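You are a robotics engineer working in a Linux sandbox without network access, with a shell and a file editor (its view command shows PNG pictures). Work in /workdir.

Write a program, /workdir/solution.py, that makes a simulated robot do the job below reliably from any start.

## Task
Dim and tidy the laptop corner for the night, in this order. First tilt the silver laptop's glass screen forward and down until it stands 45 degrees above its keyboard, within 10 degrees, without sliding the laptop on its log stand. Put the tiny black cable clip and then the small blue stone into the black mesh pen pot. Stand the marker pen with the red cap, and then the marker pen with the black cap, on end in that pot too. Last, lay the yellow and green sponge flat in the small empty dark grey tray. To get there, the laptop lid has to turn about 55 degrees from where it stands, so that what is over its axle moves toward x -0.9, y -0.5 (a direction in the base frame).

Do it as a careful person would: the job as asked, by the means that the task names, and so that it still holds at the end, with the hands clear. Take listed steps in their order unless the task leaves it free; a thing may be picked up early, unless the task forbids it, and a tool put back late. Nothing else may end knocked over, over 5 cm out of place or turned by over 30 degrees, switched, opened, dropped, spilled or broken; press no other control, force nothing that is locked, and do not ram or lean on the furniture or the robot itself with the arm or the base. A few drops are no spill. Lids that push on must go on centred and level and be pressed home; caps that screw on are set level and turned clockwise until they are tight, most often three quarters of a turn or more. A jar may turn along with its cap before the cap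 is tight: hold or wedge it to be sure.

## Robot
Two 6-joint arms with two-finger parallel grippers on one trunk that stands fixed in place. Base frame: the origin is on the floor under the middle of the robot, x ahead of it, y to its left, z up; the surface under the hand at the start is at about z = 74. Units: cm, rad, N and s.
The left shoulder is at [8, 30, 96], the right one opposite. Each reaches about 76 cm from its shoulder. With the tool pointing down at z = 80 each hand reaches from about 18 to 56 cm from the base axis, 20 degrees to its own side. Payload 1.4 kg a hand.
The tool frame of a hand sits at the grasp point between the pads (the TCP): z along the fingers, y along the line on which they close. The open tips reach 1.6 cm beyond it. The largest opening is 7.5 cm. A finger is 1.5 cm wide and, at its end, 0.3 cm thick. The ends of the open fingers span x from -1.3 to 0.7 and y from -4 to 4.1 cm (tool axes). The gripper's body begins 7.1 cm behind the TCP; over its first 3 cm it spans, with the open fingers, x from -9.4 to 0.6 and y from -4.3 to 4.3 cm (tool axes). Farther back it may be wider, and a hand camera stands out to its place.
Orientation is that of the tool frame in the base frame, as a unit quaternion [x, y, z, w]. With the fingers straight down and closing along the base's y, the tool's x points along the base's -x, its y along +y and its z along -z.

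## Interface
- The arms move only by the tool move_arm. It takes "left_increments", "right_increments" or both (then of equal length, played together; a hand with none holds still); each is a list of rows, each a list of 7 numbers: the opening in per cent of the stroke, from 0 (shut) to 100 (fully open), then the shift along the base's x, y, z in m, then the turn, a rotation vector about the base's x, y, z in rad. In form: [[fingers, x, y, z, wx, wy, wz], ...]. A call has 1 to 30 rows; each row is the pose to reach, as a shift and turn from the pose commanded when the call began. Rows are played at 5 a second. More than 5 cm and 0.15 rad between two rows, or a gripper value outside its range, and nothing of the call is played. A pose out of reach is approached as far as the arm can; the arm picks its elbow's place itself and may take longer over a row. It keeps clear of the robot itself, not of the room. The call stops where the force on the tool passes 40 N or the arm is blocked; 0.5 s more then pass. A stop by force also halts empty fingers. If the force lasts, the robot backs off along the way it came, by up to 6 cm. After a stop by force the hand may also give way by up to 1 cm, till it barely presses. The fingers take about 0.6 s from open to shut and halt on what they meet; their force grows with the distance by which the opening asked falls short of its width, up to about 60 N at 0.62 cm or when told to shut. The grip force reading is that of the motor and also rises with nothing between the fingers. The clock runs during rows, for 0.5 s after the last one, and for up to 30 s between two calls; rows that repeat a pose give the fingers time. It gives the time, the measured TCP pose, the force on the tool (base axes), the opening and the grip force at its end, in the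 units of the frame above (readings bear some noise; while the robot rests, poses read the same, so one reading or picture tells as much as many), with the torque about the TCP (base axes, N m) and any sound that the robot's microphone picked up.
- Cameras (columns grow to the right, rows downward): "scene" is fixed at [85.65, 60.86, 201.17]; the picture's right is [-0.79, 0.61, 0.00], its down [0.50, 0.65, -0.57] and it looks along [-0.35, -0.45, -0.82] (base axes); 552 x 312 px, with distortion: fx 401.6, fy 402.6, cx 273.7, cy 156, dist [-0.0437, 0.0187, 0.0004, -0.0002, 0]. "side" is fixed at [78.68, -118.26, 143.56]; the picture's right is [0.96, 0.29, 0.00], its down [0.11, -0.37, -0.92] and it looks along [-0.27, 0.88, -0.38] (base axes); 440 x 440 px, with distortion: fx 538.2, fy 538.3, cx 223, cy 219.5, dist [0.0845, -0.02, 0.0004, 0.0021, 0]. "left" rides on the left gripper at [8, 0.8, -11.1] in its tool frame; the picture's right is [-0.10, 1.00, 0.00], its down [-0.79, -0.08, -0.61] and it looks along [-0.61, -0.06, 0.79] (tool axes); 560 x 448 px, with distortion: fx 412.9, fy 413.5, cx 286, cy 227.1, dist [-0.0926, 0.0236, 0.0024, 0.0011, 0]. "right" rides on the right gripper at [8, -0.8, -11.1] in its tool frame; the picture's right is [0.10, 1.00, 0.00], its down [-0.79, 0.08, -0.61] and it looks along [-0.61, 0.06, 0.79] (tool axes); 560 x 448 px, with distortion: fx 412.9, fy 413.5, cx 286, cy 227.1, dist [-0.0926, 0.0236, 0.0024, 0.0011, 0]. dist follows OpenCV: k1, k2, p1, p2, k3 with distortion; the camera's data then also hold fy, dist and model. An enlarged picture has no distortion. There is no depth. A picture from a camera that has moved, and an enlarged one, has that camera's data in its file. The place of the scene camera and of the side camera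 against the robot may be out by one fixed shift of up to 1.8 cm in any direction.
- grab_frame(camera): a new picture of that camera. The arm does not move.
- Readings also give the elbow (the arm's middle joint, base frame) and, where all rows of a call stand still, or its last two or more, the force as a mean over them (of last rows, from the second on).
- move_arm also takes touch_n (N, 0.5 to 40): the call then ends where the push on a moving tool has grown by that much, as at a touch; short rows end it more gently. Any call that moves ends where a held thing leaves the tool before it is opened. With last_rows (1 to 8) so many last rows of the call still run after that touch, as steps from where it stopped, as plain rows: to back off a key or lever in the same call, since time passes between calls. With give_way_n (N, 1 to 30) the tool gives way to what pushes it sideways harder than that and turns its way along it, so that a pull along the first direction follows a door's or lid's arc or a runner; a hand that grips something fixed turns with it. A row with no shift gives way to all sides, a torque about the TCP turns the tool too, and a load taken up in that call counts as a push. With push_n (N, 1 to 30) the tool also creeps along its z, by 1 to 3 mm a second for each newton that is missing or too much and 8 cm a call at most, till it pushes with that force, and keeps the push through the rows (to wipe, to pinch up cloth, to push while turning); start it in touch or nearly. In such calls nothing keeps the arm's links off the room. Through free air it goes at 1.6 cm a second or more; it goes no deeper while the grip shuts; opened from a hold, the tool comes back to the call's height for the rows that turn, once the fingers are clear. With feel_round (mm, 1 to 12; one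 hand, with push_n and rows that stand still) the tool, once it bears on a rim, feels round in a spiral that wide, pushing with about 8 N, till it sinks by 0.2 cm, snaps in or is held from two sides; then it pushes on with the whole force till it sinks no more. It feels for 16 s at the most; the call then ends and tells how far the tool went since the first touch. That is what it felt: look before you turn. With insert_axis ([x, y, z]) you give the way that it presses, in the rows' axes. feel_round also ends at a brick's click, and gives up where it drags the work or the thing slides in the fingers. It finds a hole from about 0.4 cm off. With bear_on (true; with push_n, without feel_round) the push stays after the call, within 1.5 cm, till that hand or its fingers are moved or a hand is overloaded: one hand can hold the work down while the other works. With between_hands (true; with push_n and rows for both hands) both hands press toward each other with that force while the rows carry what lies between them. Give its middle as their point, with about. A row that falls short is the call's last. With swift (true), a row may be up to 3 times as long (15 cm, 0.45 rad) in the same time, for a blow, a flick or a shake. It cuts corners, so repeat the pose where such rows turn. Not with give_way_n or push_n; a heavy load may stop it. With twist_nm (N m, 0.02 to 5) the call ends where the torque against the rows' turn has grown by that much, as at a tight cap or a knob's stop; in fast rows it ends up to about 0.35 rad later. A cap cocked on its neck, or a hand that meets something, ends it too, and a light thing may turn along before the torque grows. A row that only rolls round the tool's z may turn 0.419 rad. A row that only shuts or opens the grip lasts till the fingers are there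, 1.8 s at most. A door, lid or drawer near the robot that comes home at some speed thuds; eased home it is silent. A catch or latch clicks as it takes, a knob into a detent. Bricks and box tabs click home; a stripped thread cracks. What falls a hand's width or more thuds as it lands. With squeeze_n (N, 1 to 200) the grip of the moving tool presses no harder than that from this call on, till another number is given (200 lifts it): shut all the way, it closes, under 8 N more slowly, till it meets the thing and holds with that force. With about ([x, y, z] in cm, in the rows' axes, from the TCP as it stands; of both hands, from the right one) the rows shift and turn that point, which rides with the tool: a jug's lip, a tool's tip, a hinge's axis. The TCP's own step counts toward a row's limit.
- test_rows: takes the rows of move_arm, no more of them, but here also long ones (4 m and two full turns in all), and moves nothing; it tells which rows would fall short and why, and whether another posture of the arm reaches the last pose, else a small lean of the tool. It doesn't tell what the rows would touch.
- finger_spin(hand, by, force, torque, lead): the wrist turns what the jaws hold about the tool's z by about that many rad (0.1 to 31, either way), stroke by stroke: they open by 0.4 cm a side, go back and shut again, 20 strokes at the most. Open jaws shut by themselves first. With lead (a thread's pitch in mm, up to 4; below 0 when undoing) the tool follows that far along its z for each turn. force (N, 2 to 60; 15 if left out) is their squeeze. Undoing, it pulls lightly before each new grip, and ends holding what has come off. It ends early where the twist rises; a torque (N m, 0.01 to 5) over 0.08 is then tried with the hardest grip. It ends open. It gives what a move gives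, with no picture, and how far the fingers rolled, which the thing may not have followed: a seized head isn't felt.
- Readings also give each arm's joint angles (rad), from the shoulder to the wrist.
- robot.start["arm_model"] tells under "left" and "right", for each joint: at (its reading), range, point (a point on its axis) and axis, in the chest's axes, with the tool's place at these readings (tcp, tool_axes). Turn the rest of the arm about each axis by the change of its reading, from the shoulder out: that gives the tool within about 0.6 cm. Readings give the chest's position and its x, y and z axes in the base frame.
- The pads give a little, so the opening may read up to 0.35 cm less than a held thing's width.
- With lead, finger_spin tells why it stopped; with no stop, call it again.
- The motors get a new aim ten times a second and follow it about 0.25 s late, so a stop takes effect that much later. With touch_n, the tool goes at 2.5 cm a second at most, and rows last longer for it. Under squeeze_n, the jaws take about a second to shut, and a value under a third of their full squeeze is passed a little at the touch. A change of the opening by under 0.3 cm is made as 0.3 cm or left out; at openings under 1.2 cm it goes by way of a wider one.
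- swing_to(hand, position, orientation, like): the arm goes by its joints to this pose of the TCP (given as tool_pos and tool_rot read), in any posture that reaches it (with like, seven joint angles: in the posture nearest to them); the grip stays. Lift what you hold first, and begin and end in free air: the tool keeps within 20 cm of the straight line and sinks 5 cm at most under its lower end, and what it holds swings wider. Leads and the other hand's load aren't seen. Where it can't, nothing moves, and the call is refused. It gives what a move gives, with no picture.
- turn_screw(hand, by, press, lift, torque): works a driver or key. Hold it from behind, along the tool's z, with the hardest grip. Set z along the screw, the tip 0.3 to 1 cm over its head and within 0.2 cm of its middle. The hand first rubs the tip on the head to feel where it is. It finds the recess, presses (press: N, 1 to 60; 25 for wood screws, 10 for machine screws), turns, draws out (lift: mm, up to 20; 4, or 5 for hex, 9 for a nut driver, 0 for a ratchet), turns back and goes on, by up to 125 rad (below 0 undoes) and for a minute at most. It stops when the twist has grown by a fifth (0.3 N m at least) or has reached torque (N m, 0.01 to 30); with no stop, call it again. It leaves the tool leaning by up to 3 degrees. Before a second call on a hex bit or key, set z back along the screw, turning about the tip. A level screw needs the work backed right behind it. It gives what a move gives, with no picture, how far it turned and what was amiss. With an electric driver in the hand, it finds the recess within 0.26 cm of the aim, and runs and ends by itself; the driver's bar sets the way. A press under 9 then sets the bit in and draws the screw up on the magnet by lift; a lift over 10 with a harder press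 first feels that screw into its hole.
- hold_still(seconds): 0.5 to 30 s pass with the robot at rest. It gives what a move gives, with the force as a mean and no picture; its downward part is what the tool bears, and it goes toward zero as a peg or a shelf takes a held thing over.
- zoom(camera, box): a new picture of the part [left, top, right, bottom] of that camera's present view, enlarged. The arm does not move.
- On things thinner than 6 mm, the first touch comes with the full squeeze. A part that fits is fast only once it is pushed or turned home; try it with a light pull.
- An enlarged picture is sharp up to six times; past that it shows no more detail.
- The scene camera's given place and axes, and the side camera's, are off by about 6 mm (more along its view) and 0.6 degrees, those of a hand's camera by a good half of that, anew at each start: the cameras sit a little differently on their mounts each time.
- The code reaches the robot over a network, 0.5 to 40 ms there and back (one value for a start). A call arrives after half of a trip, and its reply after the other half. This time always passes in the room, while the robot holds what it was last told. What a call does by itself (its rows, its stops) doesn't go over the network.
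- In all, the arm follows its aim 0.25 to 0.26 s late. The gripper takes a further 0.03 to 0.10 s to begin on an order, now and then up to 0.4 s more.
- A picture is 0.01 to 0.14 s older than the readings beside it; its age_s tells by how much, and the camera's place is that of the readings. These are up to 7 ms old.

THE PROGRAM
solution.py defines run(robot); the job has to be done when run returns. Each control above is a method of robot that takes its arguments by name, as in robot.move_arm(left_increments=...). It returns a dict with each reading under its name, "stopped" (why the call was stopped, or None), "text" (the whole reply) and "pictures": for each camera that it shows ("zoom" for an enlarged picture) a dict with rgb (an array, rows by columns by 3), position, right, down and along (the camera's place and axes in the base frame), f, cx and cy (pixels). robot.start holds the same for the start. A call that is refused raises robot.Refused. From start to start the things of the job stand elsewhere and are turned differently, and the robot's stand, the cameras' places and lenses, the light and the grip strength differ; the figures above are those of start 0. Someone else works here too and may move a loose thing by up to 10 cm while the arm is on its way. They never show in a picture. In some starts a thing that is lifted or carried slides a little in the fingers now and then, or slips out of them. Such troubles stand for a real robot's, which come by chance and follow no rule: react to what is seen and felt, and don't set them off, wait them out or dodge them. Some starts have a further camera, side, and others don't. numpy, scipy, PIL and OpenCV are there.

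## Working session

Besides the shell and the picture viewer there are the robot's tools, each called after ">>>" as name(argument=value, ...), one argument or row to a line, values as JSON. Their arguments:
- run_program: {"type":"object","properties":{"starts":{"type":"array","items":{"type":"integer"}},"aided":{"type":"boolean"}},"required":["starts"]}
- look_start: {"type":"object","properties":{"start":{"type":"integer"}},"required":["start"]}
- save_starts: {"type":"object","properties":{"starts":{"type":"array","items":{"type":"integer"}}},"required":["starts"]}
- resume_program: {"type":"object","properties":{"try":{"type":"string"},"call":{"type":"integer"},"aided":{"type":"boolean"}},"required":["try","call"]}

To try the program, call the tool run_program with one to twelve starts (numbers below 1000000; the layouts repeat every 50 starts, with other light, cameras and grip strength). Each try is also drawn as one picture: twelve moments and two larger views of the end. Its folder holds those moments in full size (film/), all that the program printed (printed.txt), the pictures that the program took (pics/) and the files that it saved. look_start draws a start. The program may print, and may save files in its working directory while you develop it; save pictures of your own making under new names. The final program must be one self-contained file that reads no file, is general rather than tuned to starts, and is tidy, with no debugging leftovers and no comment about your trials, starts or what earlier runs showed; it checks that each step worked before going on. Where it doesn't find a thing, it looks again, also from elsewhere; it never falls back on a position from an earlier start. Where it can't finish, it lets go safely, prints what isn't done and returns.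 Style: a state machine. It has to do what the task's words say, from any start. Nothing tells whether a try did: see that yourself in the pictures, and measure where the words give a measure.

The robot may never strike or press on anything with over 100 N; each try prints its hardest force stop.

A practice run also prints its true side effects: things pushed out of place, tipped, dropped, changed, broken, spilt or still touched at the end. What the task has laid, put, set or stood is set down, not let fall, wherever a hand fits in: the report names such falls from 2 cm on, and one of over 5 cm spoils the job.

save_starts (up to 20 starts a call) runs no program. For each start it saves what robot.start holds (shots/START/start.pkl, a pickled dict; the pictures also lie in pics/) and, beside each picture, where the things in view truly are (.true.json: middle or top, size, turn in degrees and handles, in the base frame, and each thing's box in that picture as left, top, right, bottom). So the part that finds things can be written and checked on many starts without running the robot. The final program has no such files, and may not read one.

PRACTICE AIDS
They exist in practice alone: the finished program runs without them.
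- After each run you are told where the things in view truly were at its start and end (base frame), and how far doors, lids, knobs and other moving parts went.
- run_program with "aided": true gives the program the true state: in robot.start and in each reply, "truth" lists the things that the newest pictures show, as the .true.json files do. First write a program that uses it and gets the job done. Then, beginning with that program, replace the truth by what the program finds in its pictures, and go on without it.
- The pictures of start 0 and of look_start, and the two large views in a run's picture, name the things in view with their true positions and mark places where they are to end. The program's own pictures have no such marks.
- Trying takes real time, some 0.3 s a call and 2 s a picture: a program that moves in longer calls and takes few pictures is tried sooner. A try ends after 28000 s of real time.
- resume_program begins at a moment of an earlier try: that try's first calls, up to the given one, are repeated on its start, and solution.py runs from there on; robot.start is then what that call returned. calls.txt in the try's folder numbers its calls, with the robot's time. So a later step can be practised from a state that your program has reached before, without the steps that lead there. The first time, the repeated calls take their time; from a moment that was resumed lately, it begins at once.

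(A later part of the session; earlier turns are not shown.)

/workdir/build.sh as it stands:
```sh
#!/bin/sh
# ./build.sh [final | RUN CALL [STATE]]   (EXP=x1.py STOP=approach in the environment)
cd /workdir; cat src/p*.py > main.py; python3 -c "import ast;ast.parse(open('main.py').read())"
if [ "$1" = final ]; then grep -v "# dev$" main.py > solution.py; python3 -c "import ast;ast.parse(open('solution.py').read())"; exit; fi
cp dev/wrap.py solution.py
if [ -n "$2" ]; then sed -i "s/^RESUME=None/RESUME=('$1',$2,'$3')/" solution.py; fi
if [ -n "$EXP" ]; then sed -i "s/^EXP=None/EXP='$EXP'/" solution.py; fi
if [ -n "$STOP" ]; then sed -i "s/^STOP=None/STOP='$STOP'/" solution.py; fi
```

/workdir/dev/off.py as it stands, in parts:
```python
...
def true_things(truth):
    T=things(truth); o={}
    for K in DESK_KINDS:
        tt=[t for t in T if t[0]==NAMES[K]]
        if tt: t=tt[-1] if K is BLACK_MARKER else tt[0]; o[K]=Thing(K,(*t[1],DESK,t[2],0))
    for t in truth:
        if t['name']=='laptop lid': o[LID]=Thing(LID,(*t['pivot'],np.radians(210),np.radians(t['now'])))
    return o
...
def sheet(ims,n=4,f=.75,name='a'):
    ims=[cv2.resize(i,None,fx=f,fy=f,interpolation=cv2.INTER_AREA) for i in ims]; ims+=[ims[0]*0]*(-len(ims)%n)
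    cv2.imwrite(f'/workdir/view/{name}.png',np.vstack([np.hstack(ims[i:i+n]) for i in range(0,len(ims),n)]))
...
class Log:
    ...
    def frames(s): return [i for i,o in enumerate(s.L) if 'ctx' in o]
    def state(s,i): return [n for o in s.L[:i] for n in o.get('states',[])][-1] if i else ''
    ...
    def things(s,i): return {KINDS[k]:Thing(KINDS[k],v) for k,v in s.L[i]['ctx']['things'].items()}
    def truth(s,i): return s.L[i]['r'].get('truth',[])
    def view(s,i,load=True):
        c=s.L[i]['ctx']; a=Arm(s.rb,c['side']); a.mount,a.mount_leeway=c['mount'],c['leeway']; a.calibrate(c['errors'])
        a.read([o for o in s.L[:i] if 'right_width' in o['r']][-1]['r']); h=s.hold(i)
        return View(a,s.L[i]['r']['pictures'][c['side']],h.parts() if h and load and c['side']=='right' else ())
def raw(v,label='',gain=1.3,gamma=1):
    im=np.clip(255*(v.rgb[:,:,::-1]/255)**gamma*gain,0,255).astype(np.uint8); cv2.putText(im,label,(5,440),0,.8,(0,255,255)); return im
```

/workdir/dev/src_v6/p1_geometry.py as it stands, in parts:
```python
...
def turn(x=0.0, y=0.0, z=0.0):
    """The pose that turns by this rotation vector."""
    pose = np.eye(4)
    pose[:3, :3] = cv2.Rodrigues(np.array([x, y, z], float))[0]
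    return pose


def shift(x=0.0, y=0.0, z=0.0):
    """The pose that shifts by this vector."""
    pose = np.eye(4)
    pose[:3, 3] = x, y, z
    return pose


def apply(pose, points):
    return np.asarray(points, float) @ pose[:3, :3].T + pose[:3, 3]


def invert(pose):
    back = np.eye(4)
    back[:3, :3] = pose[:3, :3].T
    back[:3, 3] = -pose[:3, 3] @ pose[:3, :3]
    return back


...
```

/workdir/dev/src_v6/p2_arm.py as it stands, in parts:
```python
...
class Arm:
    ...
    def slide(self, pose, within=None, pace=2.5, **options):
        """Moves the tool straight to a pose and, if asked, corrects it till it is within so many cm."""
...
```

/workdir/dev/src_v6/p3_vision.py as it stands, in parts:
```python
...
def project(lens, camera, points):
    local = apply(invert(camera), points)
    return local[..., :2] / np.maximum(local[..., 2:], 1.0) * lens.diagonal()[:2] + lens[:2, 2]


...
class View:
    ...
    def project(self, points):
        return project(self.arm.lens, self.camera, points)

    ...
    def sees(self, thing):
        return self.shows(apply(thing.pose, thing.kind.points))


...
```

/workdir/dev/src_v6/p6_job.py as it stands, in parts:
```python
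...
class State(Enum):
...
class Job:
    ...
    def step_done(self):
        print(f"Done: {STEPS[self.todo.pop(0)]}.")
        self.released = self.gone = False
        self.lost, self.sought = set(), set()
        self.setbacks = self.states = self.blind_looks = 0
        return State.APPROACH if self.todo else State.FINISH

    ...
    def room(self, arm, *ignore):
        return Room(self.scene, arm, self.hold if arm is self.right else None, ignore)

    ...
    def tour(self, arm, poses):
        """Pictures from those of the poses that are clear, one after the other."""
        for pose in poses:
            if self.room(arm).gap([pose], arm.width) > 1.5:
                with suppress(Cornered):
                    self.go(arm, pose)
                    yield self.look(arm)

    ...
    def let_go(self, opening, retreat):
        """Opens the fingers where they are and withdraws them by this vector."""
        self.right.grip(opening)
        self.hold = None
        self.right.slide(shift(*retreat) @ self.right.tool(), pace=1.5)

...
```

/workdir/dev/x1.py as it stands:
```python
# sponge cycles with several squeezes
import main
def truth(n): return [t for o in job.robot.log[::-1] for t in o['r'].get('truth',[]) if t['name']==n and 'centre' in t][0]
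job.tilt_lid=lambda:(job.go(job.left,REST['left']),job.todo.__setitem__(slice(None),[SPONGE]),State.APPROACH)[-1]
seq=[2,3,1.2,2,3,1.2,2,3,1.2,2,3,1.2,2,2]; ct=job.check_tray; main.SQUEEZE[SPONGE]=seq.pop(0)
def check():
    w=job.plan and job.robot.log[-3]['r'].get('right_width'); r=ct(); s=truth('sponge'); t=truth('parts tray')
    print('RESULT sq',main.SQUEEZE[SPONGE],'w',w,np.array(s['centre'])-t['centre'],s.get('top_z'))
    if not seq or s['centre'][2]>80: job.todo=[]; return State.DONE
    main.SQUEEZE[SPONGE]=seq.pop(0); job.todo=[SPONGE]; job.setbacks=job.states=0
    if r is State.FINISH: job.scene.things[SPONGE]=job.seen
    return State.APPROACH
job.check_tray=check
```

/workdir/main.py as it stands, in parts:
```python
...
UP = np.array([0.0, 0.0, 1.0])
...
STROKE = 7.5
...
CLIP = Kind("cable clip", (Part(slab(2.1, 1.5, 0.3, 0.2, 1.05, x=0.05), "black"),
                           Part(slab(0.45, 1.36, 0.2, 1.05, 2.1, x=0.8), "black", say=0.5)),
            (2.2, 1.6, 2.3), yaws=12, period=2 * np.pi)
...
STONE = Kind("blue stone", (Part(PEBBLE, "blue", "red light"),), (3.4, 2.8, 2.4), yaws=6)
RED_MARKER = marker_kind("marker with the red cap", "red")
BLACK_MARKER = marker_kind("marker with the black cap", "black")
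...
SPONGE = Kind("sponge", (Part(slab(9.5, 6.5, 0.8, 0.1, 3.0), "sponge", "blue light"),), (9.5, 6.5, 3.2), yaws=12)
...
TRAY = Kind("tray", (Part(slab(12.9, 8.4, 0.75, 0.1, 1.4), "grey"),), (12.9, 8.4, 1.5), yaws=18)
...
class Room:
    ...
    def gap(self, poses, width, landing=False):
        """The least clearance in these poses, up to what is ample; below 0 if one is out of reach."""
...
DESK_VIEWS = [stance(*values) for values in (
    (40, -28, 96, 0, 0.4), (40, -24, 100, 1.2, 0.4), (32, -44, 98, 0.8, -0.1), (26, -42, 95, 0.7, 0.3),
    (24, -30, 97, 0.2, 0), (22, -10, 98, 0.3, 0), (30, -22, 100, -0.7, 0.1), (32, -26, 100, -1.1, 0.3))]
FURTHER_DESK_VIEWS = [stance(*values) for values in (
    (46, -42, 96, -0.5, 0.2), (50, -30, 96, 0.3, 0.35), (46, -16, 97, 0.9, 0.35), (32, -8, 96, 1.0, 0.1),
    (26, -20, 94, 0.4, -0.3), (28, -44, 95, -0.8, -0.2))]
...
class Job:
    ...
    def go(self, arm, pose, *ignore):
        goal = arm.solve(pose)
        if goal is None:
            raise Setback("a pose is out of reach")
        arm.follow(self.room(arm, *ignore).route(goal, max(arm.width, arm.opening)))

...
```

View /workdir/view/a.png

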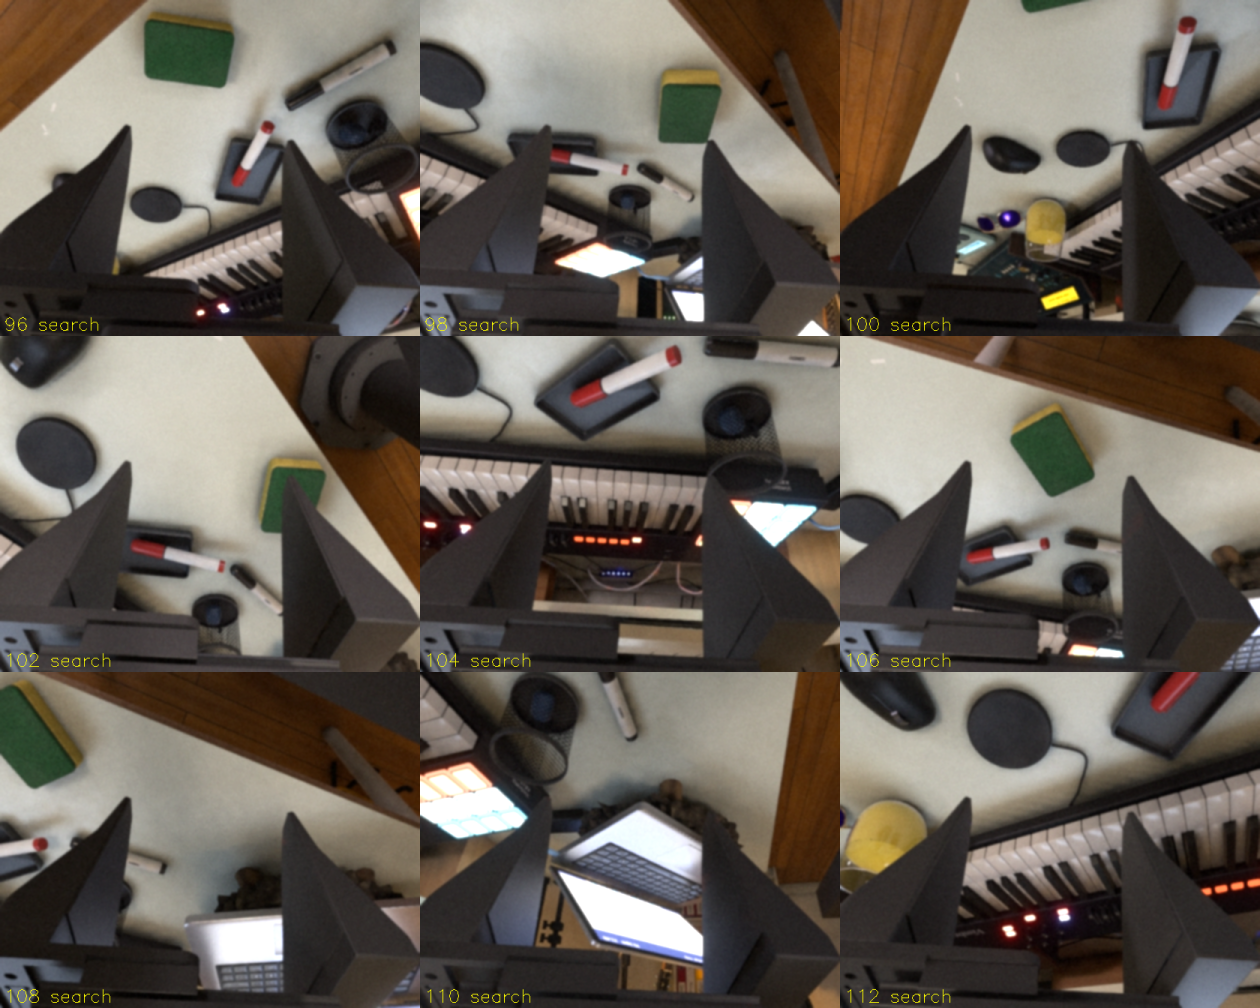

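```bash
cd /workdir; grep -H "left the tool" runs/0[2-5]*/trace.txt | cut -c1-150; ls -d runs/0[3-5]* | wc -l; cat dev/x8.py; sed -n 20,60p dev/wrap.py; sed -n 300,352p src/p3_vision.py
```

```text
runs/032_start6/trace.txt:[46 t130] recover [46 t130] search [50 t137] approach [54 t148] grasp Setback in GRASP: stopped in row 7 (right hand): the h
runs/034_start26/trace.txt:[59 t165] approach [63 t177] grasp Setback in GRASP: stopped in row 7 (right hand): the held thing left the tool; the comma
runs/034_start26/trace.txt:[138 t375] approach [142 t392] grasp Setback in GRASP: stopped in row 8 (right hand): the held thing left the tool; the com
runs/034_start29/trace.txt:[82 t222] approach [86 t235] grasp Setback in GRASP: stopped in row 6 (right hand): the held thing left the tool; the comma
runs/035_start34/trace.txt:[59 t168] approach [63 t178] grasp Setback in GRASP: stopped in row 8 (right hand): the held thing left the tool; the comma
runs/050_start203/trace.txt:[135 t410] approach [139 t428] grasp [145 t442] aim [145 t442] set_down [151 t470] approach [155 t488] grasp [160 t500] ai
runs/050_start206/trace.txt:[83 t238] approach [87 t257] grasp [92 t269] aim Setback in AIM: stopped in row 14 (right hand): the held thing left the t
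68
# forced drops of the first thing on the list, to practise the recovery
rng=np.random.default_rng(int(job.right.home[0]*1e6)%1000); count=[0]; aim=job.aim
def aim2():
    a=job.right
    if count[0]>=6: job.hold=None; job.todo=[]; return State.DONE
    count[0]+=1; job.setbacks=job.states=0; job.sought=set()
    t=a.tool(); p=placed(turn(*rng.uniform(-.5,.5,2),0)@t,t[:3,3]+[0,0,rng.uniform(-2,0.5)])
    if a.solve(p) is not None and job.room(a).gap([p],a.width)>.5: a.slide(p)
    a.grip(a.width+1.5); print('DROP',count[0])
    raise Setback('dropped for practice')
job.aim=aim2
        pickle.dump(pickle.load(open(f'/workdir/runs/{RESUME[0]}/start.pkl','rb')),open('start.pkl','wb'))
    else: job=Job(R); pickle.dump(robot.start,open('start.pkl','wb'))
    snaps={}; base=RESUME[1] if RESUME else 0
    def traced(name):
        f=getattr(job,name)
        def g():
            if name==STOP or STOP=='sponge' and job.todo[:1]==[SPONGE]: job.todo=[]; return State.DONE
            print(f'[{base+len(R.log)-1} t{job.right.time:.0f}] {name}',end=' ' if QUIET else '\n')
            snaps.setdefault(base+len(R.log)-1,[]).append((name,zlib.compress(snap.dumps(job),1)))
            R.log[-1].setdefault('states',[]).append(name); return f()
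        setattr(job,name,g)
    QUIET=True
    for s in State:
        if s is not State.DONE: traced(s.name.lower())
    look=job.look
    def look2(arm):
        v=look(arm); h=job.hold
        R.log[-1]['ctx']=dict(side=arm.side,errors=arm.errors.copy(),mount=arm.mount,leeway=arm.mount_leeway,hold=h and (h.kind.name,h.pose,h.foot,h.width),tool=job.right.tool(),rwidth=job.right.width,watching=bool(job.watching),things={k.name:t.state.copy() for k,t in job.scene.things.items()})
        return v
    job.look=look2
    if EXP: exec(open("/workdir/dev/"+EXP).read(),dict(globals(),job=job))
    out=sys.stdout; sys.stdout=open('trace.txt','w')
    try: job.run()
    except Exception: print(traceback.format_exc())
    finally: sys.stdout.close(); sys.stdout=out; print(''.join(l[l.find('Setback'):] if 'Setback' in l else l for l in open('trace.txt') if 'Setback' in l or 'Not done' in l or 'Error' in l),end=''); print('cpu',round(time.process_time()-t0),'calls',len(R.log),'MB',resource.getrusage(0).ru_maxrss>>10); R.save(); pickle.dump(snaps,open('snaps.pkl','wb'))
        profile = sample(self.map(cue), grid).mean(axis=2)
        hidden = sample(self.hidden, grid, outside=1).max(axis=2) > 0
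        middle, each = len(across) // 2, np.arange(len(pixels))
        shown = ~hidden[:, middle - 6:middle + 7].any(axis=1)
        inner, outer, across = profile[:, :-8], profile[:, 8:], across[4:-4]
        if cue == "tone":
            rise = np.linalg.norm(outer - inner, axis=2)
        else:
            rise = (outer - inner) * (inner < 0.55) / (profile.max(axis=1, keepdims=True) + 0.1)
        rise = rise * ~(hidden[:, :-8] | hidden[:, 8:])
        best = np.argmax(rise * (1 - 0.5 * (across / (reach + 1)) ** 2), axis=1)
        inside = np.clip(best, 1, len(across) - 2)
        before, peak, after = (rise[each, inside + k] for k in (-1, 0, 1))
        fraction = np.clip(0.5 * (before - after) / np.minimum(before - 2 * peak + after, -1e-6), -1, 1)
        return across[inside] + 0.5 * fraction, (peak > 0.12) & (best == inside) & shown, shown

    def misfit(self, outline, thing):
        """How many pixels each point lies off its edge, and how that grows with the thing's state
        and as the camera shifts and turns."""
        points = apply(thing.pose, outline.points)
        local = apply(invert(self.camera), points)
        scaled = outline.normals * self.arm.lens.diagonal()[:2]
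        rate = np.c_[scaled, -(scaled * local[:, :2]).sum(axis=1) / local[:, 2]] / local[:, 2:]
        rate = rate @ self.camera[:3, :3].T
        errors = ((self.project(points) - outline.pixels) * outline.normals).sum(axis=1)
        return (errors, np.c_[rate, np.cross(points - thing.state[:3], rate)] @ thing.motion,
                -np.c_[rate, np.cross(points - self.camera[:3, 3], rate)])

    def rim_bands(self, place, offsets):
        """For a pot at each offset from a place: how many short arcs of its rim show as a plain band
        between two edges, and how many are in view."""
        rings = place + np.array([ring(radius, 120, z) for radius in (POT_RADIUS, POT_RADIUS - POT_WALL)
                                  for z in (POT_RIM, POT_HEIGHT)])
        pixels = self.project(rings)
        normals = np.gradient(pixels.mean(axis=0), axis=0)[:, ::-1] * [1, -1]
        normals /= np.linalg.norm(normals, axis=1, keepdims=True) + 1e-6
        order = (pixels * normals).sum(axis=2).argsort(axis=0)
        at = self.project(rings[order[[0, -1]], np.arange(120)] + offsets[:, None, None])
        arcs = (len(offsets), 2, -1, 5)
        shown = (sample(self.hidden, at, outside=1) == 0).reshape(arcs).all(axis=(1, 3))
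        rise = (sample(self.map("slope"), at) * normals).sum(axis=3).reshape(arcs).mean(axis=3)
        band = sample(self.map("light"), at.mean(axis=1)).reshape(len(offsets), -1, 5)
        plain = ramp(band.max(axis=2), 0.8, 0.5) * ramp(band.std(axis=2), 0.08, 0.03)
        return (np.tanh(np.abs(rise) / 0.04).prod(axis=1) * plain * shown).sum(axis=1), shown.sum(axis=1)

    def colours(self, thing):
        """How well points inside a thing's plainest part, where they are in view, have its colour."""
        part = thing.kind.parts[0]
        pixels = self.project(apply(thing.pose, part.points))
        inner = pixels.mean(axis=0) + np.array([.2, .45, .7])[:, None, None] * (pixels - pixels.mean(axis=0))
        return sample(self.map(part.colour), inner)[sample(self.hidden, inner, outside=1) == 0]

    def spill(self, thing):
```

```bash
cd /workdir; cat > dev/x9.py <<'EOF'
# practice data: each thing is dropped onto the tray, the sponge or the other marker; then the desk is looked over
rng=np.random.default_rng(int(abs(job.right.home[0]*1e6+job.right.home[1]*1e5+job.right.desk_colour[0]+job.robot.start['pictures']['right']['rgb'].sum()))%100000)
flip=rng.integers(2)
def aim2():
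    a,S,h=job.right,job.scene,job.hold; k=h.kind
    on={CLIP:(TRAY,SPONGE)[flip],STONE:(SPONGE,TRAY)[flip],RED_MARKER:(SPONGE,TRAY)[rng.random()<.4],BLACK_MARKER:(TRAY,SPONGE)[rng.random()<.2]}[k]
    t=S.things[on]; room=job.room(a)
    for n in range(300):
        r=(3.5,2) if k in (CLIP,STONE) and on is TRAY else (1.5,1) if k in (CLIP,STONE) else (6,4.5) if on is TRAY else (5,4)
        p=apply(t.pose,(*(rng.uniform(-1,1,2)*r),on.size[2]+(rng.uniform(1,2) if k in (CLIP,STONE) else rng.uniform(1.5,6))))
        pose=shift(*p)@turn(z=rng.uniform(-np.pi,np.pi))@invert(h.pose)
        if room.gap([pose,shift(z=5)@pose],h.width+2)>.6: break
    job.go(a,shift(z=5)@pose); a.slide(pose); print('DROP',k.name,on.name,p)
    job.let_go(h.width+2,5*UP); a.opening=STROKE
    return State.CHECK_POT
def check2():
    list(job.tour(job.right,DESK_VIEWS+FURTHER_DESK_VIEWS[1:3] if job.kind is BLACK_MARKER else DESK_VIEWS[:3]+DESK_VIEWS[6:] if job.kind in (STONE,RED_MARKER) else []))
    s=job.step_done()
    if job.todo==[SPONGE]: job.todo=[]; return State.DONE
    return s
job.aim=aim2; job.check_pot=check2
EOF
EXP=x9.py ./build.sh
```

```text
(no output)
```

>>> run_program(
  starts=[215,216,217,221,224,225],
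  aided=true,
)

```text
start 215: the program ran to its end; ended at 354 s after 135 calls; force stops 0; side effects: none; picture: runs/051_start215/film.png
truly, at the start (base frame, cm): laptop lid middle [64.0, 22.9, 95.8], turned to 100.1 degrees (shut 0.0, open 125.0); cable clip middle [37.2, -32.6, 75.1], turned 133.0 degrees; pen pot middle [62.0, -12.0, 78.9], turned -90.0 degrees; blue stone middle [44.7, -11.2, 75.2], turned 129.0 degrees; marker pen middle [44.8, -40.9, 74.9], turned 44.0 degrees; pen pot top [62.0, -12.0, 74.4], turned -90.0 degrees; marker pen middle [51.0, -15.0, 74.9], turned -90.0 degrees; sponge middle [40.1, -24.8, 75.6]; parts tray top [61.0, -34.3, 74.3], turned 90.0 degrees; laptop control key middle [44.7, 27.0, 84.2], slid to -0.0 (shut 0.0, open 0.2); laptop function key middle [45.8, 25.1, 84.2], slid to -0.0 (shut 0.0, open 0.2); laptop shift key middle [47.1, 27.1, 84.2], slid to -0.0 (shut 0.0, open 0.2); laptop caps key middle [48.5, 29.2, 84.2], slid to -0.0 (shut 0.0, open 0.2); laptop alt key middle [46.9, 23.2, 84.2], slid to -0.0 (shut 0.0, open 0.2); laptop a key middle [49.6, 27.3, 84.2], slid to -0.0 (shut 0.0, open 0.2); laptop tab key middle [50.3, 30.2, 84.2], slid to -0.0 (shut 0.0, open 0.2)
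truly, at the end (base frame, cm): laptop lid middle [55.5, 18.0, 92.8], turned to 45.6 degrees (shut 0.0, open 125.0); cable clip middle [58.6, -34.1, 75.5], turned 49.0 degrees; pen pot middle [62.0, -12.0, 78.9], turned -90.0 degrees; blue stone middle [39.5, -23.1, 78.4], turned 154.0 degrees; marker pen middle [48.9, -28.3, 75.0], turned 70.0 degrees; pen pot top [62.0, -12.0, 74.4], turned -90.0 degrees; marker pen middle [57.6, -29.4, 76.3], turned -123.0 degrees; sponge middle [40.1, -24.8, 75.6]; parts tray top [61.0, -34.3, 74.3], turned 89.0 degrees; laptop right key middle [57.9, 4.2, 84.2], slid to -0.0 (shut 0.0, open 0.2); laptop down key middle [56.8, 6.1, 84.2], slid to -0.0 (shut 0.0, open 0.2); laptop up key middle [59.7, 5.3, 84.2], slid to -0.0 (shut 0.0, open 0.2); laptop left key middle [55.7, 8.0, 84.2], slid to -0.0 (shut 0.0, open 0.2); laptop slash key middle [58.6, 7.2, 84.2], slid to -0.0 (shut 0.0, open 0.2); laptop right alt key middle [54.6, 9.9, 84.2], slid to -0.0 (shut 0.0, open 0.2); midi keyboard pad three middle [71.7, -12.3, 81.1], slid to -0.0 (shut 0.0, open 0.2)
truly, parts that move: laptop lid turns from 0 (shut) to 125 (open) degrees: 100.1 at the start, 45.6 to 100.1 on the way, 45.6 at the end; laptop control key slides from 0 (shut) to 2 (open) mm: -0 at the start, -0 to -0 on the way, -0 at the end; laptop function key slides from 0 (shut) to 2 (open) mm: -0 at the start, -0 to -0 on the way, -0 at the end; laptop shift key slides from 0 (shut) to 2 (open) mm: -0 at the start, -0 to -0 on the way, -0 at the end; laptop caps key slides from 0 (shut) to 2 (open) mm: -0 at the start, -0 to -0 on the way, -0 at the end; laptop alt key slides from 0 (shut) to 2 (open) mm: -0 at the start, -0 to -0 on the way, -0 at the end; laptop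 a key slides from 0 (shut) to 2 (open) mm: -0 at the start, -0 to -0 on the way, -0 at the end; laptop tab key slides from 0 (shut) to 2 (open) mm: -0 at the start, -0 to -0 on the way, -0 at the end
{'OPENBLAS_NUM_THREADS': '1', 'OMP_NUM_THREADS': '1'} 2
Setback in AIM: a pose is out of reach
Setback in AIM: a pose is out of reach
cpu 83 calls 136 MB 336

start 216: the program ran to its end; ended at 349 s after 136 calls; force stops 0; side effects: none; picture: runs/051_start216/film.png
truly, at the start (base frame, cm): laptop lid middle [59.0, 27.9, 95.8], turned to 100.1 degrees (shut 0.0, open 125.0); cable clip middle [39.6, -15.0, 75.1], turned 16.0 degrees; pen pot middle [55.8, -9.2, 78.9], turned -105.0 degrees; blue stone middle [40.2, -4.2, 75.2], turned 52.0 degrees; marker pen middle [35.0, -33.0, 74.9], turned -168.0 degrees; pen pot top [55.8, -9.2, 74.4], turned -105.0 degrees; marker pen middle [48.9, -22.6, 74.9], turned 91.0 degrees; sponge middle [29.9, -8.8, 75.6]; parts tray top [56.0, -22.0, 74.3], turned -90.0 degrees; laptop function key middle [40.8, 30.1, 84.2], slid to -0.0 (shut 0.0, open 0.2); laptop control key middle [39.7, 32.0, 84.2], slid to -0.0 (shut 0.0, open 0.2); laptop alt key middle [41.9, 28.2, 84.2], slid to -0.0 (shut 0.0, open 0.2); laptop shift key middle [42.1, 32.1, 84.2], slid to -0.0 (shut 0.0, open 0.2); laptop z key middle [43.8, 29.3, 84.2], slid to -0.0 (shut 0.0, open 0.2); laptop a key middle [44.6, 32.3, 84.2], slid to -0.0 (shut 0.0, open 0.2); laptop caps key middle [43.5, 34.2, 84.2], slid to -0.0 (shut 0.0, open 0.2)
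truly, at the end (base frame, cm): laptop lid middle [50.1, 22.8, 92.3], turned to 42.4 degrees (shut 0.0, open 125.0); cable clip middle [29.6, -9.8, 78.4], turned 136.0 degrees; pen pot middle [55.8, -9.2, 78.9], turned -105.0 degrees; blue stone middle [57.8, -24.0, 75.6], turned 140.0 degrees; marker pen middle [53.6, -24.2, 76.1], turned 88.0 degrees; pen pot top [55.8, -9.2, 74.4], turned -105.0 degrees; marker pen middle [47.9, -28.6, 74.8], turned 113.0 degrees; sponge middle [29.9, -8.8, 75.6]; parts tray top [56.0, -22.0, 74.3], turned -90.0 degrees; parts tray middle [56.0, -22.0, 74.8], turned -90.0 degrees; laptop control key middle [39.7, 32.0, 84.2], slid to -0.0 (shut 0.0, open 0.2); midi keyboard pad three middle [66.7, -7.3, 81.1], slid to -0.0 (shut 0.0, open 0.2); midi keyboard low d key middle [67.6, -14.3, 79.4], turned to -0.0 degrees (shut 0.0, open 3.0); laptop shift key middle [42.1, 32.1, 84.2], slid to -0.0 (shut 0.0, open 0.2); laptop function key middle [40.8, 30.1, 84.2], slid to -0.0 (shut 0.0, open 0.2); midi keyboard low g key middle [68.0, -21.4, 79.4], turned to -0.0 degrees (shut 0.0, open 3.0)
truly, parts that move: laptop lid turns from 0 (shut) to 125 (open) degrees: 100.1 at the start, 42.4 to 100.1 on the way, 42.4 at the end; laptop function key slides from 0 (shut) to 2 (open) mm: -0 at the start, -0 to -0 on the way, -0 at the end; laptop control key slides from 0 (shut) to 2 (open) mm: -0 at the start, -0 to -0 on the way, -0 at the end; laptop alt key slides from 0 (shut) to 2 (open) mm: -0 at the start, -0 to -0 on the way, -0 at the end; laptop shift key slides from 0 (shut) to 2 (open) mm: -0 at the start, -0 to -0 on the way, -0 at the end; laptop z key slides from 0 (shut) to 2 (open) mm: -0 at the start, -0 to -0 on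 the way, -0 at the end; laptop a key slides from 0 (shut) to 2 (open) mm: -0 at the start, -0 to -0 on the way, -0 at the end; laptop caps key slides from 0 (shut) to 2 (open) mm: -0 at the start, -0 to -0 on the way, -0 at the end
{'OPENBLAS_NUM_THREADS': '1', 'OMP_NUM_THREADS': '1'} 2
cpu 73 calls 137 MB 334

start 217: the program ran to its end; ended at 223 s after 76 calls; force stops 0; side effects: none; picture: runs/051_start217/film.png
truly, at the start (base frame, cm): laptop lid middle [64.0, 32.9, 95.8], turned to 100.1 degrees (shut 0.0, open 125.0); cable clip middle [45.7, -6.9, 75.1], turned 116.0 degrees; pen pot middle [62.0, -2.0, 78.9], turned -90.0 degrees; blue stone middle [44.7, 1.0, 75.2], turned -91.0 degrees; marker pen middle [48.0, -28.9, 74.9], turned -168.0 degrees; pen pot top [62.0, -2.0, 74.4], turned -90.0 degrees; marker pen middle [51.0, -5.0, 74.9], turned -90.0 degrees; sponge middle [35.5, -10.3, 75.6]; parts tray top [59.4, -16.4, 74.3], turned -108.0 degrees; laptop function key middle [45.8, 35.1, 84.2], slid to -0.0 (shut 0.0, open 0.2); laptop alt key middle [46.9, 33.2, 84.2], slid to -0.0 (shut 0.0, open 0.2); laptop control key middle [44.7, 37.0, 84.2], slid to -0.0 (shut 0.0, open 0.2); laptop z key middle [48.8, 34.3, 84.2], slid to -0.0 (shut 0.0, open 0.2); laptop shift key middle [47.1, 37.1, 84.2], slid to -0.0 (shut 0.0, open 0.2); laptop x key middle [49.9, 32.4, 84.2], slid to -0.0 (shut 0.0, open 0.2); laptop c key middle [51.0, 30.5, 84.2], slid to -0.0 (shut 0.0, open 0.2)
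truly, at the end (base frame, cm): laptop lid middle [55.7, 28.2, 93.1], turned to 47.7 degrees (shut 0.0, open 125.0); cable clip middle [35.3, -11.7, 78.4], turned -65.0 degrees; pen pot middle [62.0, -2.0, 78.9], turned -90.0 degrees; blue stone middle [34.7, -27.5, 75.2], turned -177.0 degrees; marker pen middle [48.0, -28.9, 74.9], turned -168.0 degrees; pen pot top [62.0, -2.0, 74.4], turned -90.0 degrees; marker pen middle [51.0, -5.0, 74.9], turned -90.0 degrees; sponge middle [35.5, -10.3, 75.6]; parts tray top [59.4, -16.4, 74.3], turned -108.0 degrees; laptop shift key middle [47.1, 37.1, 84.2], slid to -0.0 (shut 0.0, open 0.2); laptop caps key middle [48.5, 39.2, 84.2], slid to -0.0 (shut 0.0, open 0.2); laptop alt key middle [46.9, 33.2, 84.2], slid to -0.0 (shut 0.0, open 0.2); laptop tab key middle [50.3, 40.2, 84.2], slid to -0.0 (shut 0.0, open 0.2); laptop a key middle [49.5, 37.3, 84.2], slid to -0.0 (shut 0.0, open 0.2); computer mouse middle [46.5, -48.1, 76.1], turned -92.0 degrees; laptop z key middle [48.8, 34.3, 84.2], slid to -0.0 (shut 0.0, open 0.2)
truly, parts that move: laptop lid turns from 0 (shut) to 125 (open) degrees: 100.1 at the start, 47.7 to 100.1 on the way, 47.7 at the end; laptop function key slides from 0 (shut) to 2 (open) mm: -0 at the start, -0 to -0 on the way, -0 at the end; laptop alt key slides from 0 (shut) to 2 (open) mm: -0 at the start, -0 to -0 on the way, -0 at the end; laptop control key slides from 0 (shut) to 2 (open) mm: -0 at the start, -0 to -0 on the way, -0 at the end; laptop z key slides from 0 (shut) to 2 (open) mm: -0 at the start, -0 to -0 on the way, -0 at the end; laptop shift key slides from 0 (shut) to 2 (open) mm: -0 at the start, -0 to -0 on the way, -0 at the end; laptop x key slides from 0 (shut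) to 2 (open) mm: -0 at the start, -0 to -0 on the way, -0 at the end; laptop c key slides from 0 (shut) to 2 (open) mm: -0 at the start, -0 to -0 on the way, -0 at the end
{'OPENBLAS_NUM_THREADS': '1', 'OMP_NUM_THREADS': '1'} 2
Setback in AIM: a pose is out of reach
Setback in AIM: a pose is out of reach
Setback in AIM: a pose is out of reach
Setback in AIM: a pose is out of reach
Setback in AIM: a pose is out of reach
Setback in AIM: a pose is out of reach
Setback in AIM: a pose is out of reach
Setback in AIM: a pose is out of reach
Setback in AIM: a pose is out of reach
[68 t198] finish [68 t198] set_down Not done: put the blue stone into the pot.
Not done: stand the marker with the red cap in the pot.
Not done: stand the marker with the black cap in the pot.
Not done: lay the sponge in the tray.
cpu 61 calls 77 MB 334

start 221: the program ran to its end; ended at 336 s after 126 calls; force stops 0; side effects: none; picture: runs/051_start221/film.png
truly, at the start (base frame, cm): laptop lid middle [54.0, 27.9, 95.8], turned to 100.1 degrees (shut 0.0, open 125.0); cable clip middle [23.8, -31.8, 75.1], turned -180.0 degrees; pen pot middle [51.6, -9.4, 78.9], turned -4.0 degrees; blue stone middle [26.0, -6.3, 75.2], turned -119.0 degrees; marker pen middle [34.6, -24.3, 74.9], turned -88.0 degrees; pen pot top [51.6, -9.4, 74.4], turned -4.0 degrees; marker pen middle [37.4, -8.1, 74.9], turned 79.0 degrees; sponge middle [25.9, -17.4, 75.6]; parts tray top [46.0, -26.8, 74.3], turned -80.0 degrees; laptop control key middle [34.7, 32.0, 84.2], slid to -0.0 (shut 0.0, open 0.2); laptop function key middle [35.8, 30.1, 84.2], slid to -0.0 (shut 0.0, open 0.2); laptop alt key middle [36.9, 28.2, 84.2], slid to -0.0 (shut 0.0, open 0.2); laptop shift key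 middle [37.1, 32.1, 84.2], slid to -0.0 (shut 0.0, open 0.2); laptop z key middle [38.8, 29.3, 84.2], slid to -0.0 (shut 0.0, open 0.2); laptop caps key middle [38.5, 34.2, 84.2], slid to -0.0 (shut 0.0, open 0.2); laptop a key middle [39.6, 32.3, 84.2], slid to -0.0 (shut 0.0, open 0.2)
truly, at the end (base frame, cm): laptop lid middle [45.4, 23.0, 92.7], turned to 45.2 degrees (shut 0.0, open 125.0); cable clip middle [26.5, -18.0, 78.4], turned -177.0 degrees; pen pot middle [51.6, -9.4, 78.9], turned -4.0 degrees; blue stone middle [44.3, -24.5, 75.6], turned -108.0 degrees; marker pen middle [45.7, -31.4, 76.3], turned -111.0 degrees; pen pot top [51.6, -9.4, 74.4], turned -4.0 degrees; marker pen middle [53.6, -33.0, 75.0], turned 60.0 degrees; sponge middle [25.9, -17.4, 75.6]; parts tray top [46.0, -26.8, 74.3], turned -80.0 degrees; laptop control key middle [34.7, 32.0, 84.2], slid to -0.0 (shut 0.0, open 0.2); midi keyboard pad three middle [61.7, -7.3, 81.1], slid to -0.0 (shut 0.0, open 0.2); midi keyboard low d key middle [62.6, -14.3, 79.4], turned to -0.0 degrees (shut 0.0, open 3.0); parts tray middle [46.0, -26.8, 74.8], turned -80.0 degrees; laptop caps key middle [38.5, 34.2, 84.2], slid to -0.0 (shut 0.0, open 0.2); midi keyboard low g key middle [63.0, -21.4, 79.4], turned to -0.0 degrees (shut 0.0, open 3.0); midi keyboard low e key middle [63.8, -16.8, 79.4], turned to -0.0 degrees (shut 0.0, open 3.0)
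truly, parts that move: laptop lid turns from 0 (shut) to 125 (open) degrees: 100.1 at the start, 45.2 to 100.1 on the way, 45.2 at the end; laptop control key slides from 0 (shut) to 2 (open) mm: -0 at the start, -0 to -0 on the way, -0 at the end; laptop function key slides from 0 (shut) to 2 (open) mm: -0 at the start, -0 to -0 on the way, -0 at the end; laptop alt key slides from 0 (shut) to 2 (open) mm: -0 at the start, -0 to -0 on the way, -0 at the end; laptop shift key slides from 0 (shut) to 2 (open) mm: -0 at the start, -0 to -0 on the way, -0 at the end; laptop z key slides from 0 (shut) to 2 (open) mm: -0 at the start, -0 to -0 on the way, -0 at the end; laptop caps key slides from 0 (shut) to 2 (open) mm: -0 at the start, -0 to -0 on the way, -0 at the end; laptop a key slides from 0 (shut) to 2 (open) mm: -0 at the start, -0 to -0 on the way, -0 at the end
{'OPENBLAS_NUM_THREADS': '1', 'OMP_NUM_THREADS': '1'} 2
cpu 81 calls 127 MB 334

start 224: the program ran to its end; ended at 420 s after 159 calls; force stops 0; side effects: none; picture: runs/051_start224/film.png
truly, at the start (base frame, cm): laptop lid middle [59.0, 27.9, 95.8], turned to 100.1 degrees (shut 0.0, open 125.0); cable clip middle [28.6, -32.6, 75.1], turned 16.0 degrees; pen pot middle [57.0, -7.0, 78.9], turned -90.0 degrees; blue stone middle [40.0, -10.1, 75.2], turned 64.0 degrees; marker pen middle [45.2, -26.3, 74.9], turned -67.0 degrees; pen pot top [57.0, -7.0, 74.4], turned -90.0 degrees; marker pen middle [46.0, -10.0, 74.9], turned -90.0 degrees; sponge middle [33.8, -19.7, 75.6]; parts tray top [56.0, -22.0, 74.3], turned -90.0 degrees; laptop function key middle [40.8, 30.1, 84.2], slid to -0.0 (shut 0.0, open 0.2); laptop control key middle [39.7, 32.0, 84.2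], slid to -0.0 (shut 0.0, open 0.2); laptop alt key middle [41.9, 28.2, 84.2], slid to -0.0 (shut 0.0, open 0.2); laptop shift key middle [42.1, 32.1, 84.2], slid to -0.0 (shut 0.0, open 0.2); laptop z key middle [43.8, 29.3, 84.2], slid to -0.0 (shut 0.0, open 0.2); laptop a key middle [44.6, 32.3, 84.2], slid to -0.0 (shut 0.0, open 0.2); laptop x key middle [44.9, 27.4, 84.2], slid to -0.0 (shut 0.0, open 0.2)
truly, at the end (base frame, cm): laptop lid middle [50.4, 23.0, 92.8], turned to 45.5 degrees (shut 0.0, open 125.0); cable clip middle [54.6, -24.3, 75.5], turned 115.0 degrees; pen pot middle [57.0, -7.0, 78.9], turned -90.0 degrees; blue stone middle [34.1, -19.0, 78.4], turned 76.0 degrees; marker pen middle [37.1, -27.0, 75.0], turned 25.0 degrees; pen pot top [57.0, -7.0, 74.4], turned -90.0 degrees; marker pen middle [56.5, -27.1, 76.4], turned -111.0 degrees; sponge middle [33.8, -19.7, 75.6]; parts tray top [56.0, -22.0, 74.3], turned -90.0 degrees; parts tray middle [56.0, -22.0, 74.8], turned -90.0 degrees; laptop control key middle [39.7, 32.0, 84.2], slid to -0.0 (shut 0.0, open 0.2); laptop shift key middle [42.1, 32.1, 84.2], slid to -0.0 (shut 0.0, open 0.2); midi keyboard pad three middle [66.7, -7.3, 81.1], slid to -0.0 (shut 0.0, open 0.2); midi keyboard low d key middle [67.6, -14.3, 79.4], turned to -0.0 degrees (shut 0.0, open 3.0); laptop function key middle [40.8, 30.1, 84.2], slid to -0.0 (shut 0.0, open 0.2); laptop tab key middle [45.3, 35.2, 84.2], slid to -0.0 (shut 0.0, open 0.2)
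truly, parts that move: laptop lid turns from 0 (shut) to 125 (open) degrees: 100.1 at the start, 45.5 to 100.1 on the way, 45.5 at the end; laptop function key slides from 0 (shut) to 2 (open) mm: -0 at the start, -0 to -0 on the way, -0 at the end; laptop control key slides from 0 (shut) to 2 (open) mm: -0 at the start, -0 to -0 on the way, -0 at the end; laptop alt key slides from 0 (shut) to 2 (open) mm: -0 at the start, -0 to -0 on the way, -0 at the end; laptop shift key slides from 0 (shut) to 2 (open) mm: -0 at the start, -0 to -0 on the way, -0 at the end; laptop z key slides from 0 (shut) to 2 (open) mm: -0 at the start, -0 to -0 on the way, -0 at the end; laptop a key slides from 0 (shut) to 2 (open) mm: -0 at the start, -0 to -0 on the way, -0 at the end; laptop x key slides from 0 (shut) to 2 (open) mm: -0 at the start, -0 to -0 on the way, -0 at the end
{'OPENBLAS_NUM_THREADS': '1', 'OMP_NUM_THREADS': '1'} 2
Setback in GRASP: stopped in row 6 (right hand): the held thing left the tool; the commanded pose is now the measured one
Setback in GRASP: stopped in row 6 (right hand): the held thing left the tool; the commanded pose is now the measured one
cpu 106 calls 160 MB 335

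start 225: the program ran to its end; ended at 356 s after 134 calls; force stops 0; side effects: marker on the floor; marker was dropped, not set down; picture: runs/051_start225/film.png
truly, at the start (base frame, cm): laptop lid middle [54.0, 27.9, 95.8], turned to 100.1 degrees (shut 0.0, open 125.0); cable clip middle [35.5, -10.7, 75.1], turned 56.0 degrees; pen pot middle [52.0, -7.0, 78.9], turned -90.0 degrees; blue stone middle [22.9, -3.9, 75.2], turned -6.0 degrees; marker pen middle [33.6, -36.4, 74.9], turned 30.0 degrees; pen pot top [52.0, -7.0, 74.4], turned -90.0 degrees; marker pen middle [41.8, -11.2, 74.9], turned -94.0 degrees; sponge middle [28.4, -21.4, 75.6]; parts tray top [50.1, -21.3, 74.3], turned -97.0 degrees; laptop control key middle [34.7, 32.0, 84.2], slid to -0.0 (shut 0.0, open 0.2); laptop function key middle [35.8, 30.1, 84.2], slid to -0.0 (shut 0.0, open 0.2); laptop alt key middle [36.9, 28.2, 84.2], slid to -0.0 (shut 0.0, open 0.2); laptop shift key middle [37.1, 32.1, 84.2], slid to -0.0 (shut 0.0, open 0.2); laptop z key middle [38.8, 29.3, 84.2], slid to -0.0 (shut 0.0, open 0.2); laptop caps key middle [38.5, 34.2, 84.2], slid to -0.0 (shut 0.0, open 0.2); laptop a key middle [39.6, 32.3, 84.2], slid to -0.0 (shut 0.0, open 0.2)
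truly, at the end (base frame, cm): laptop lid middle [45.3, 22.9, 92.5], turned to 44.0 degrees (shut 0.0, open 125.0); cable clip middle [26.6, -22.5, 78.4], turned 0.0 degrees; pen pot middle [52.0, -7.0, 78.9], turned -90.0 degrees; blue stone middle [49.6, -19.4, 75.6], turned -48.0 degrees; marker pen middle [11.7, -28.4, 0.8], turned 156.0 degrees; pen pot top [52.0, -7.0, 74.4], turned -90.0 degrees; marker pen middle [52.7, -18.3, 76.1], turned -96.0 degrees; sponge middle [28.4, -21.5, 75.6]; parts tray top [50.1, -21.3, 74.3], turned -97.0 degrees; parts tray middle [50.1, -21.3, 74.8], turned -97.0 degrees; laptop control key middle [34.7, 32.0, 84.2], slid to -0.0 (shut 0.0, open 0.2); laptop caps key middle [38.5, 34.2, 84.2], slid to -0.0 (shut 0.0, open 0.2); midi keyboard pad three middle [61.7, -7.3, 81.1], slid to -0.0 (shut 0.0, open 0.2); midi keyboard low d key middle [62.6, -14.3, 79.4], turned to -0.0 degrees (shut 0.0, open 3.0); laptop shift key middle [37.1, 32.1, 84.2], slid to -0.0 (shut 0.0, open 0.2); laptop tab key middle [40.3, 35.2, 84.2], slid to -0.0 (shut 0.0, open 0.2)
truly, parts that move: laptop lid turns from 0 (shut) to 125 (open) degrees: 100.1 at the start, 44 to 100.1 on the way, 44 at the end; laptop control key slides from 0 (shut) to 2 (open) mm: -0 at the start, -0 to -0 on the way, -0 at the end; laptop function key slides from 0 (shut) to 2 (open) mm: -0 at the start, -0 to -0 on the way, -0 at the end; laptop alt key slides from 0 (shut) to 2 (open) mm: -0 at the start, -0 to -0 on the way, -0 at the end; laptop shift key slides from 0 (shut) to 2 (open) mm: -0 at the start, -0 to -0 on the way, -0 at the end; laptop z key slides from 0 (shut) to 2 (open) mm: -0 at the start, -0 to -0 on the way, -0 at the end; laptop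 caps key slides from 0 (shut) to 2 (open) mm: -0 at the start, -0 to -0 on the way, -0 at the end; laptop a key slides from 0 (shut) to 2 (open) mm: -0 at the start, -0 to -0 on the way, -0 at the end
{'OPENBLAS_NUM_THREADS': '1', 'OMP_NUM_THREADS': '1'} 2
cpu 91 calls 135 MB 335
```

```bash
cd /workdir/dev; cat > t98.py <<'EOF'
from off import *
# crops round the things that lie in the tray or on the sponge
ims=[]
for d in '215 216 221 224 225'.split():
    G=Log(f'051_start{d}'); F=G.frames()[-10:]; T=true_things(G.truth(F[0])); vs=[G.view(i) for i in F]
    th=G.things(F[0])
    for K in (TRAY,SPONGE):
        t=th[K]; best=sorted(vs,key=lambda v:-v.sees(t)+.003*np.linalg.norm(v.camera[:3,3]-t.state[:3]))[:3 if K is TRAY else 2]
        for v in best:
            u=v.project(t.state[:3]+[0,0,1.5]); h=10*413/np.linalg.norm(t.state[:3]-v.camera[:3,3]); k=125/h
            ims.append(cv2.warpAffine(raw(v,'',1.5),np.array([[k,0,125-k*u[0]],[0,k,125-k*u[1]]]),(250,250),flags=cv2.INTER_CUBIC))
sheet(ims,5,1)
EOF
python3 t98.py
```

```text
(no output)
```

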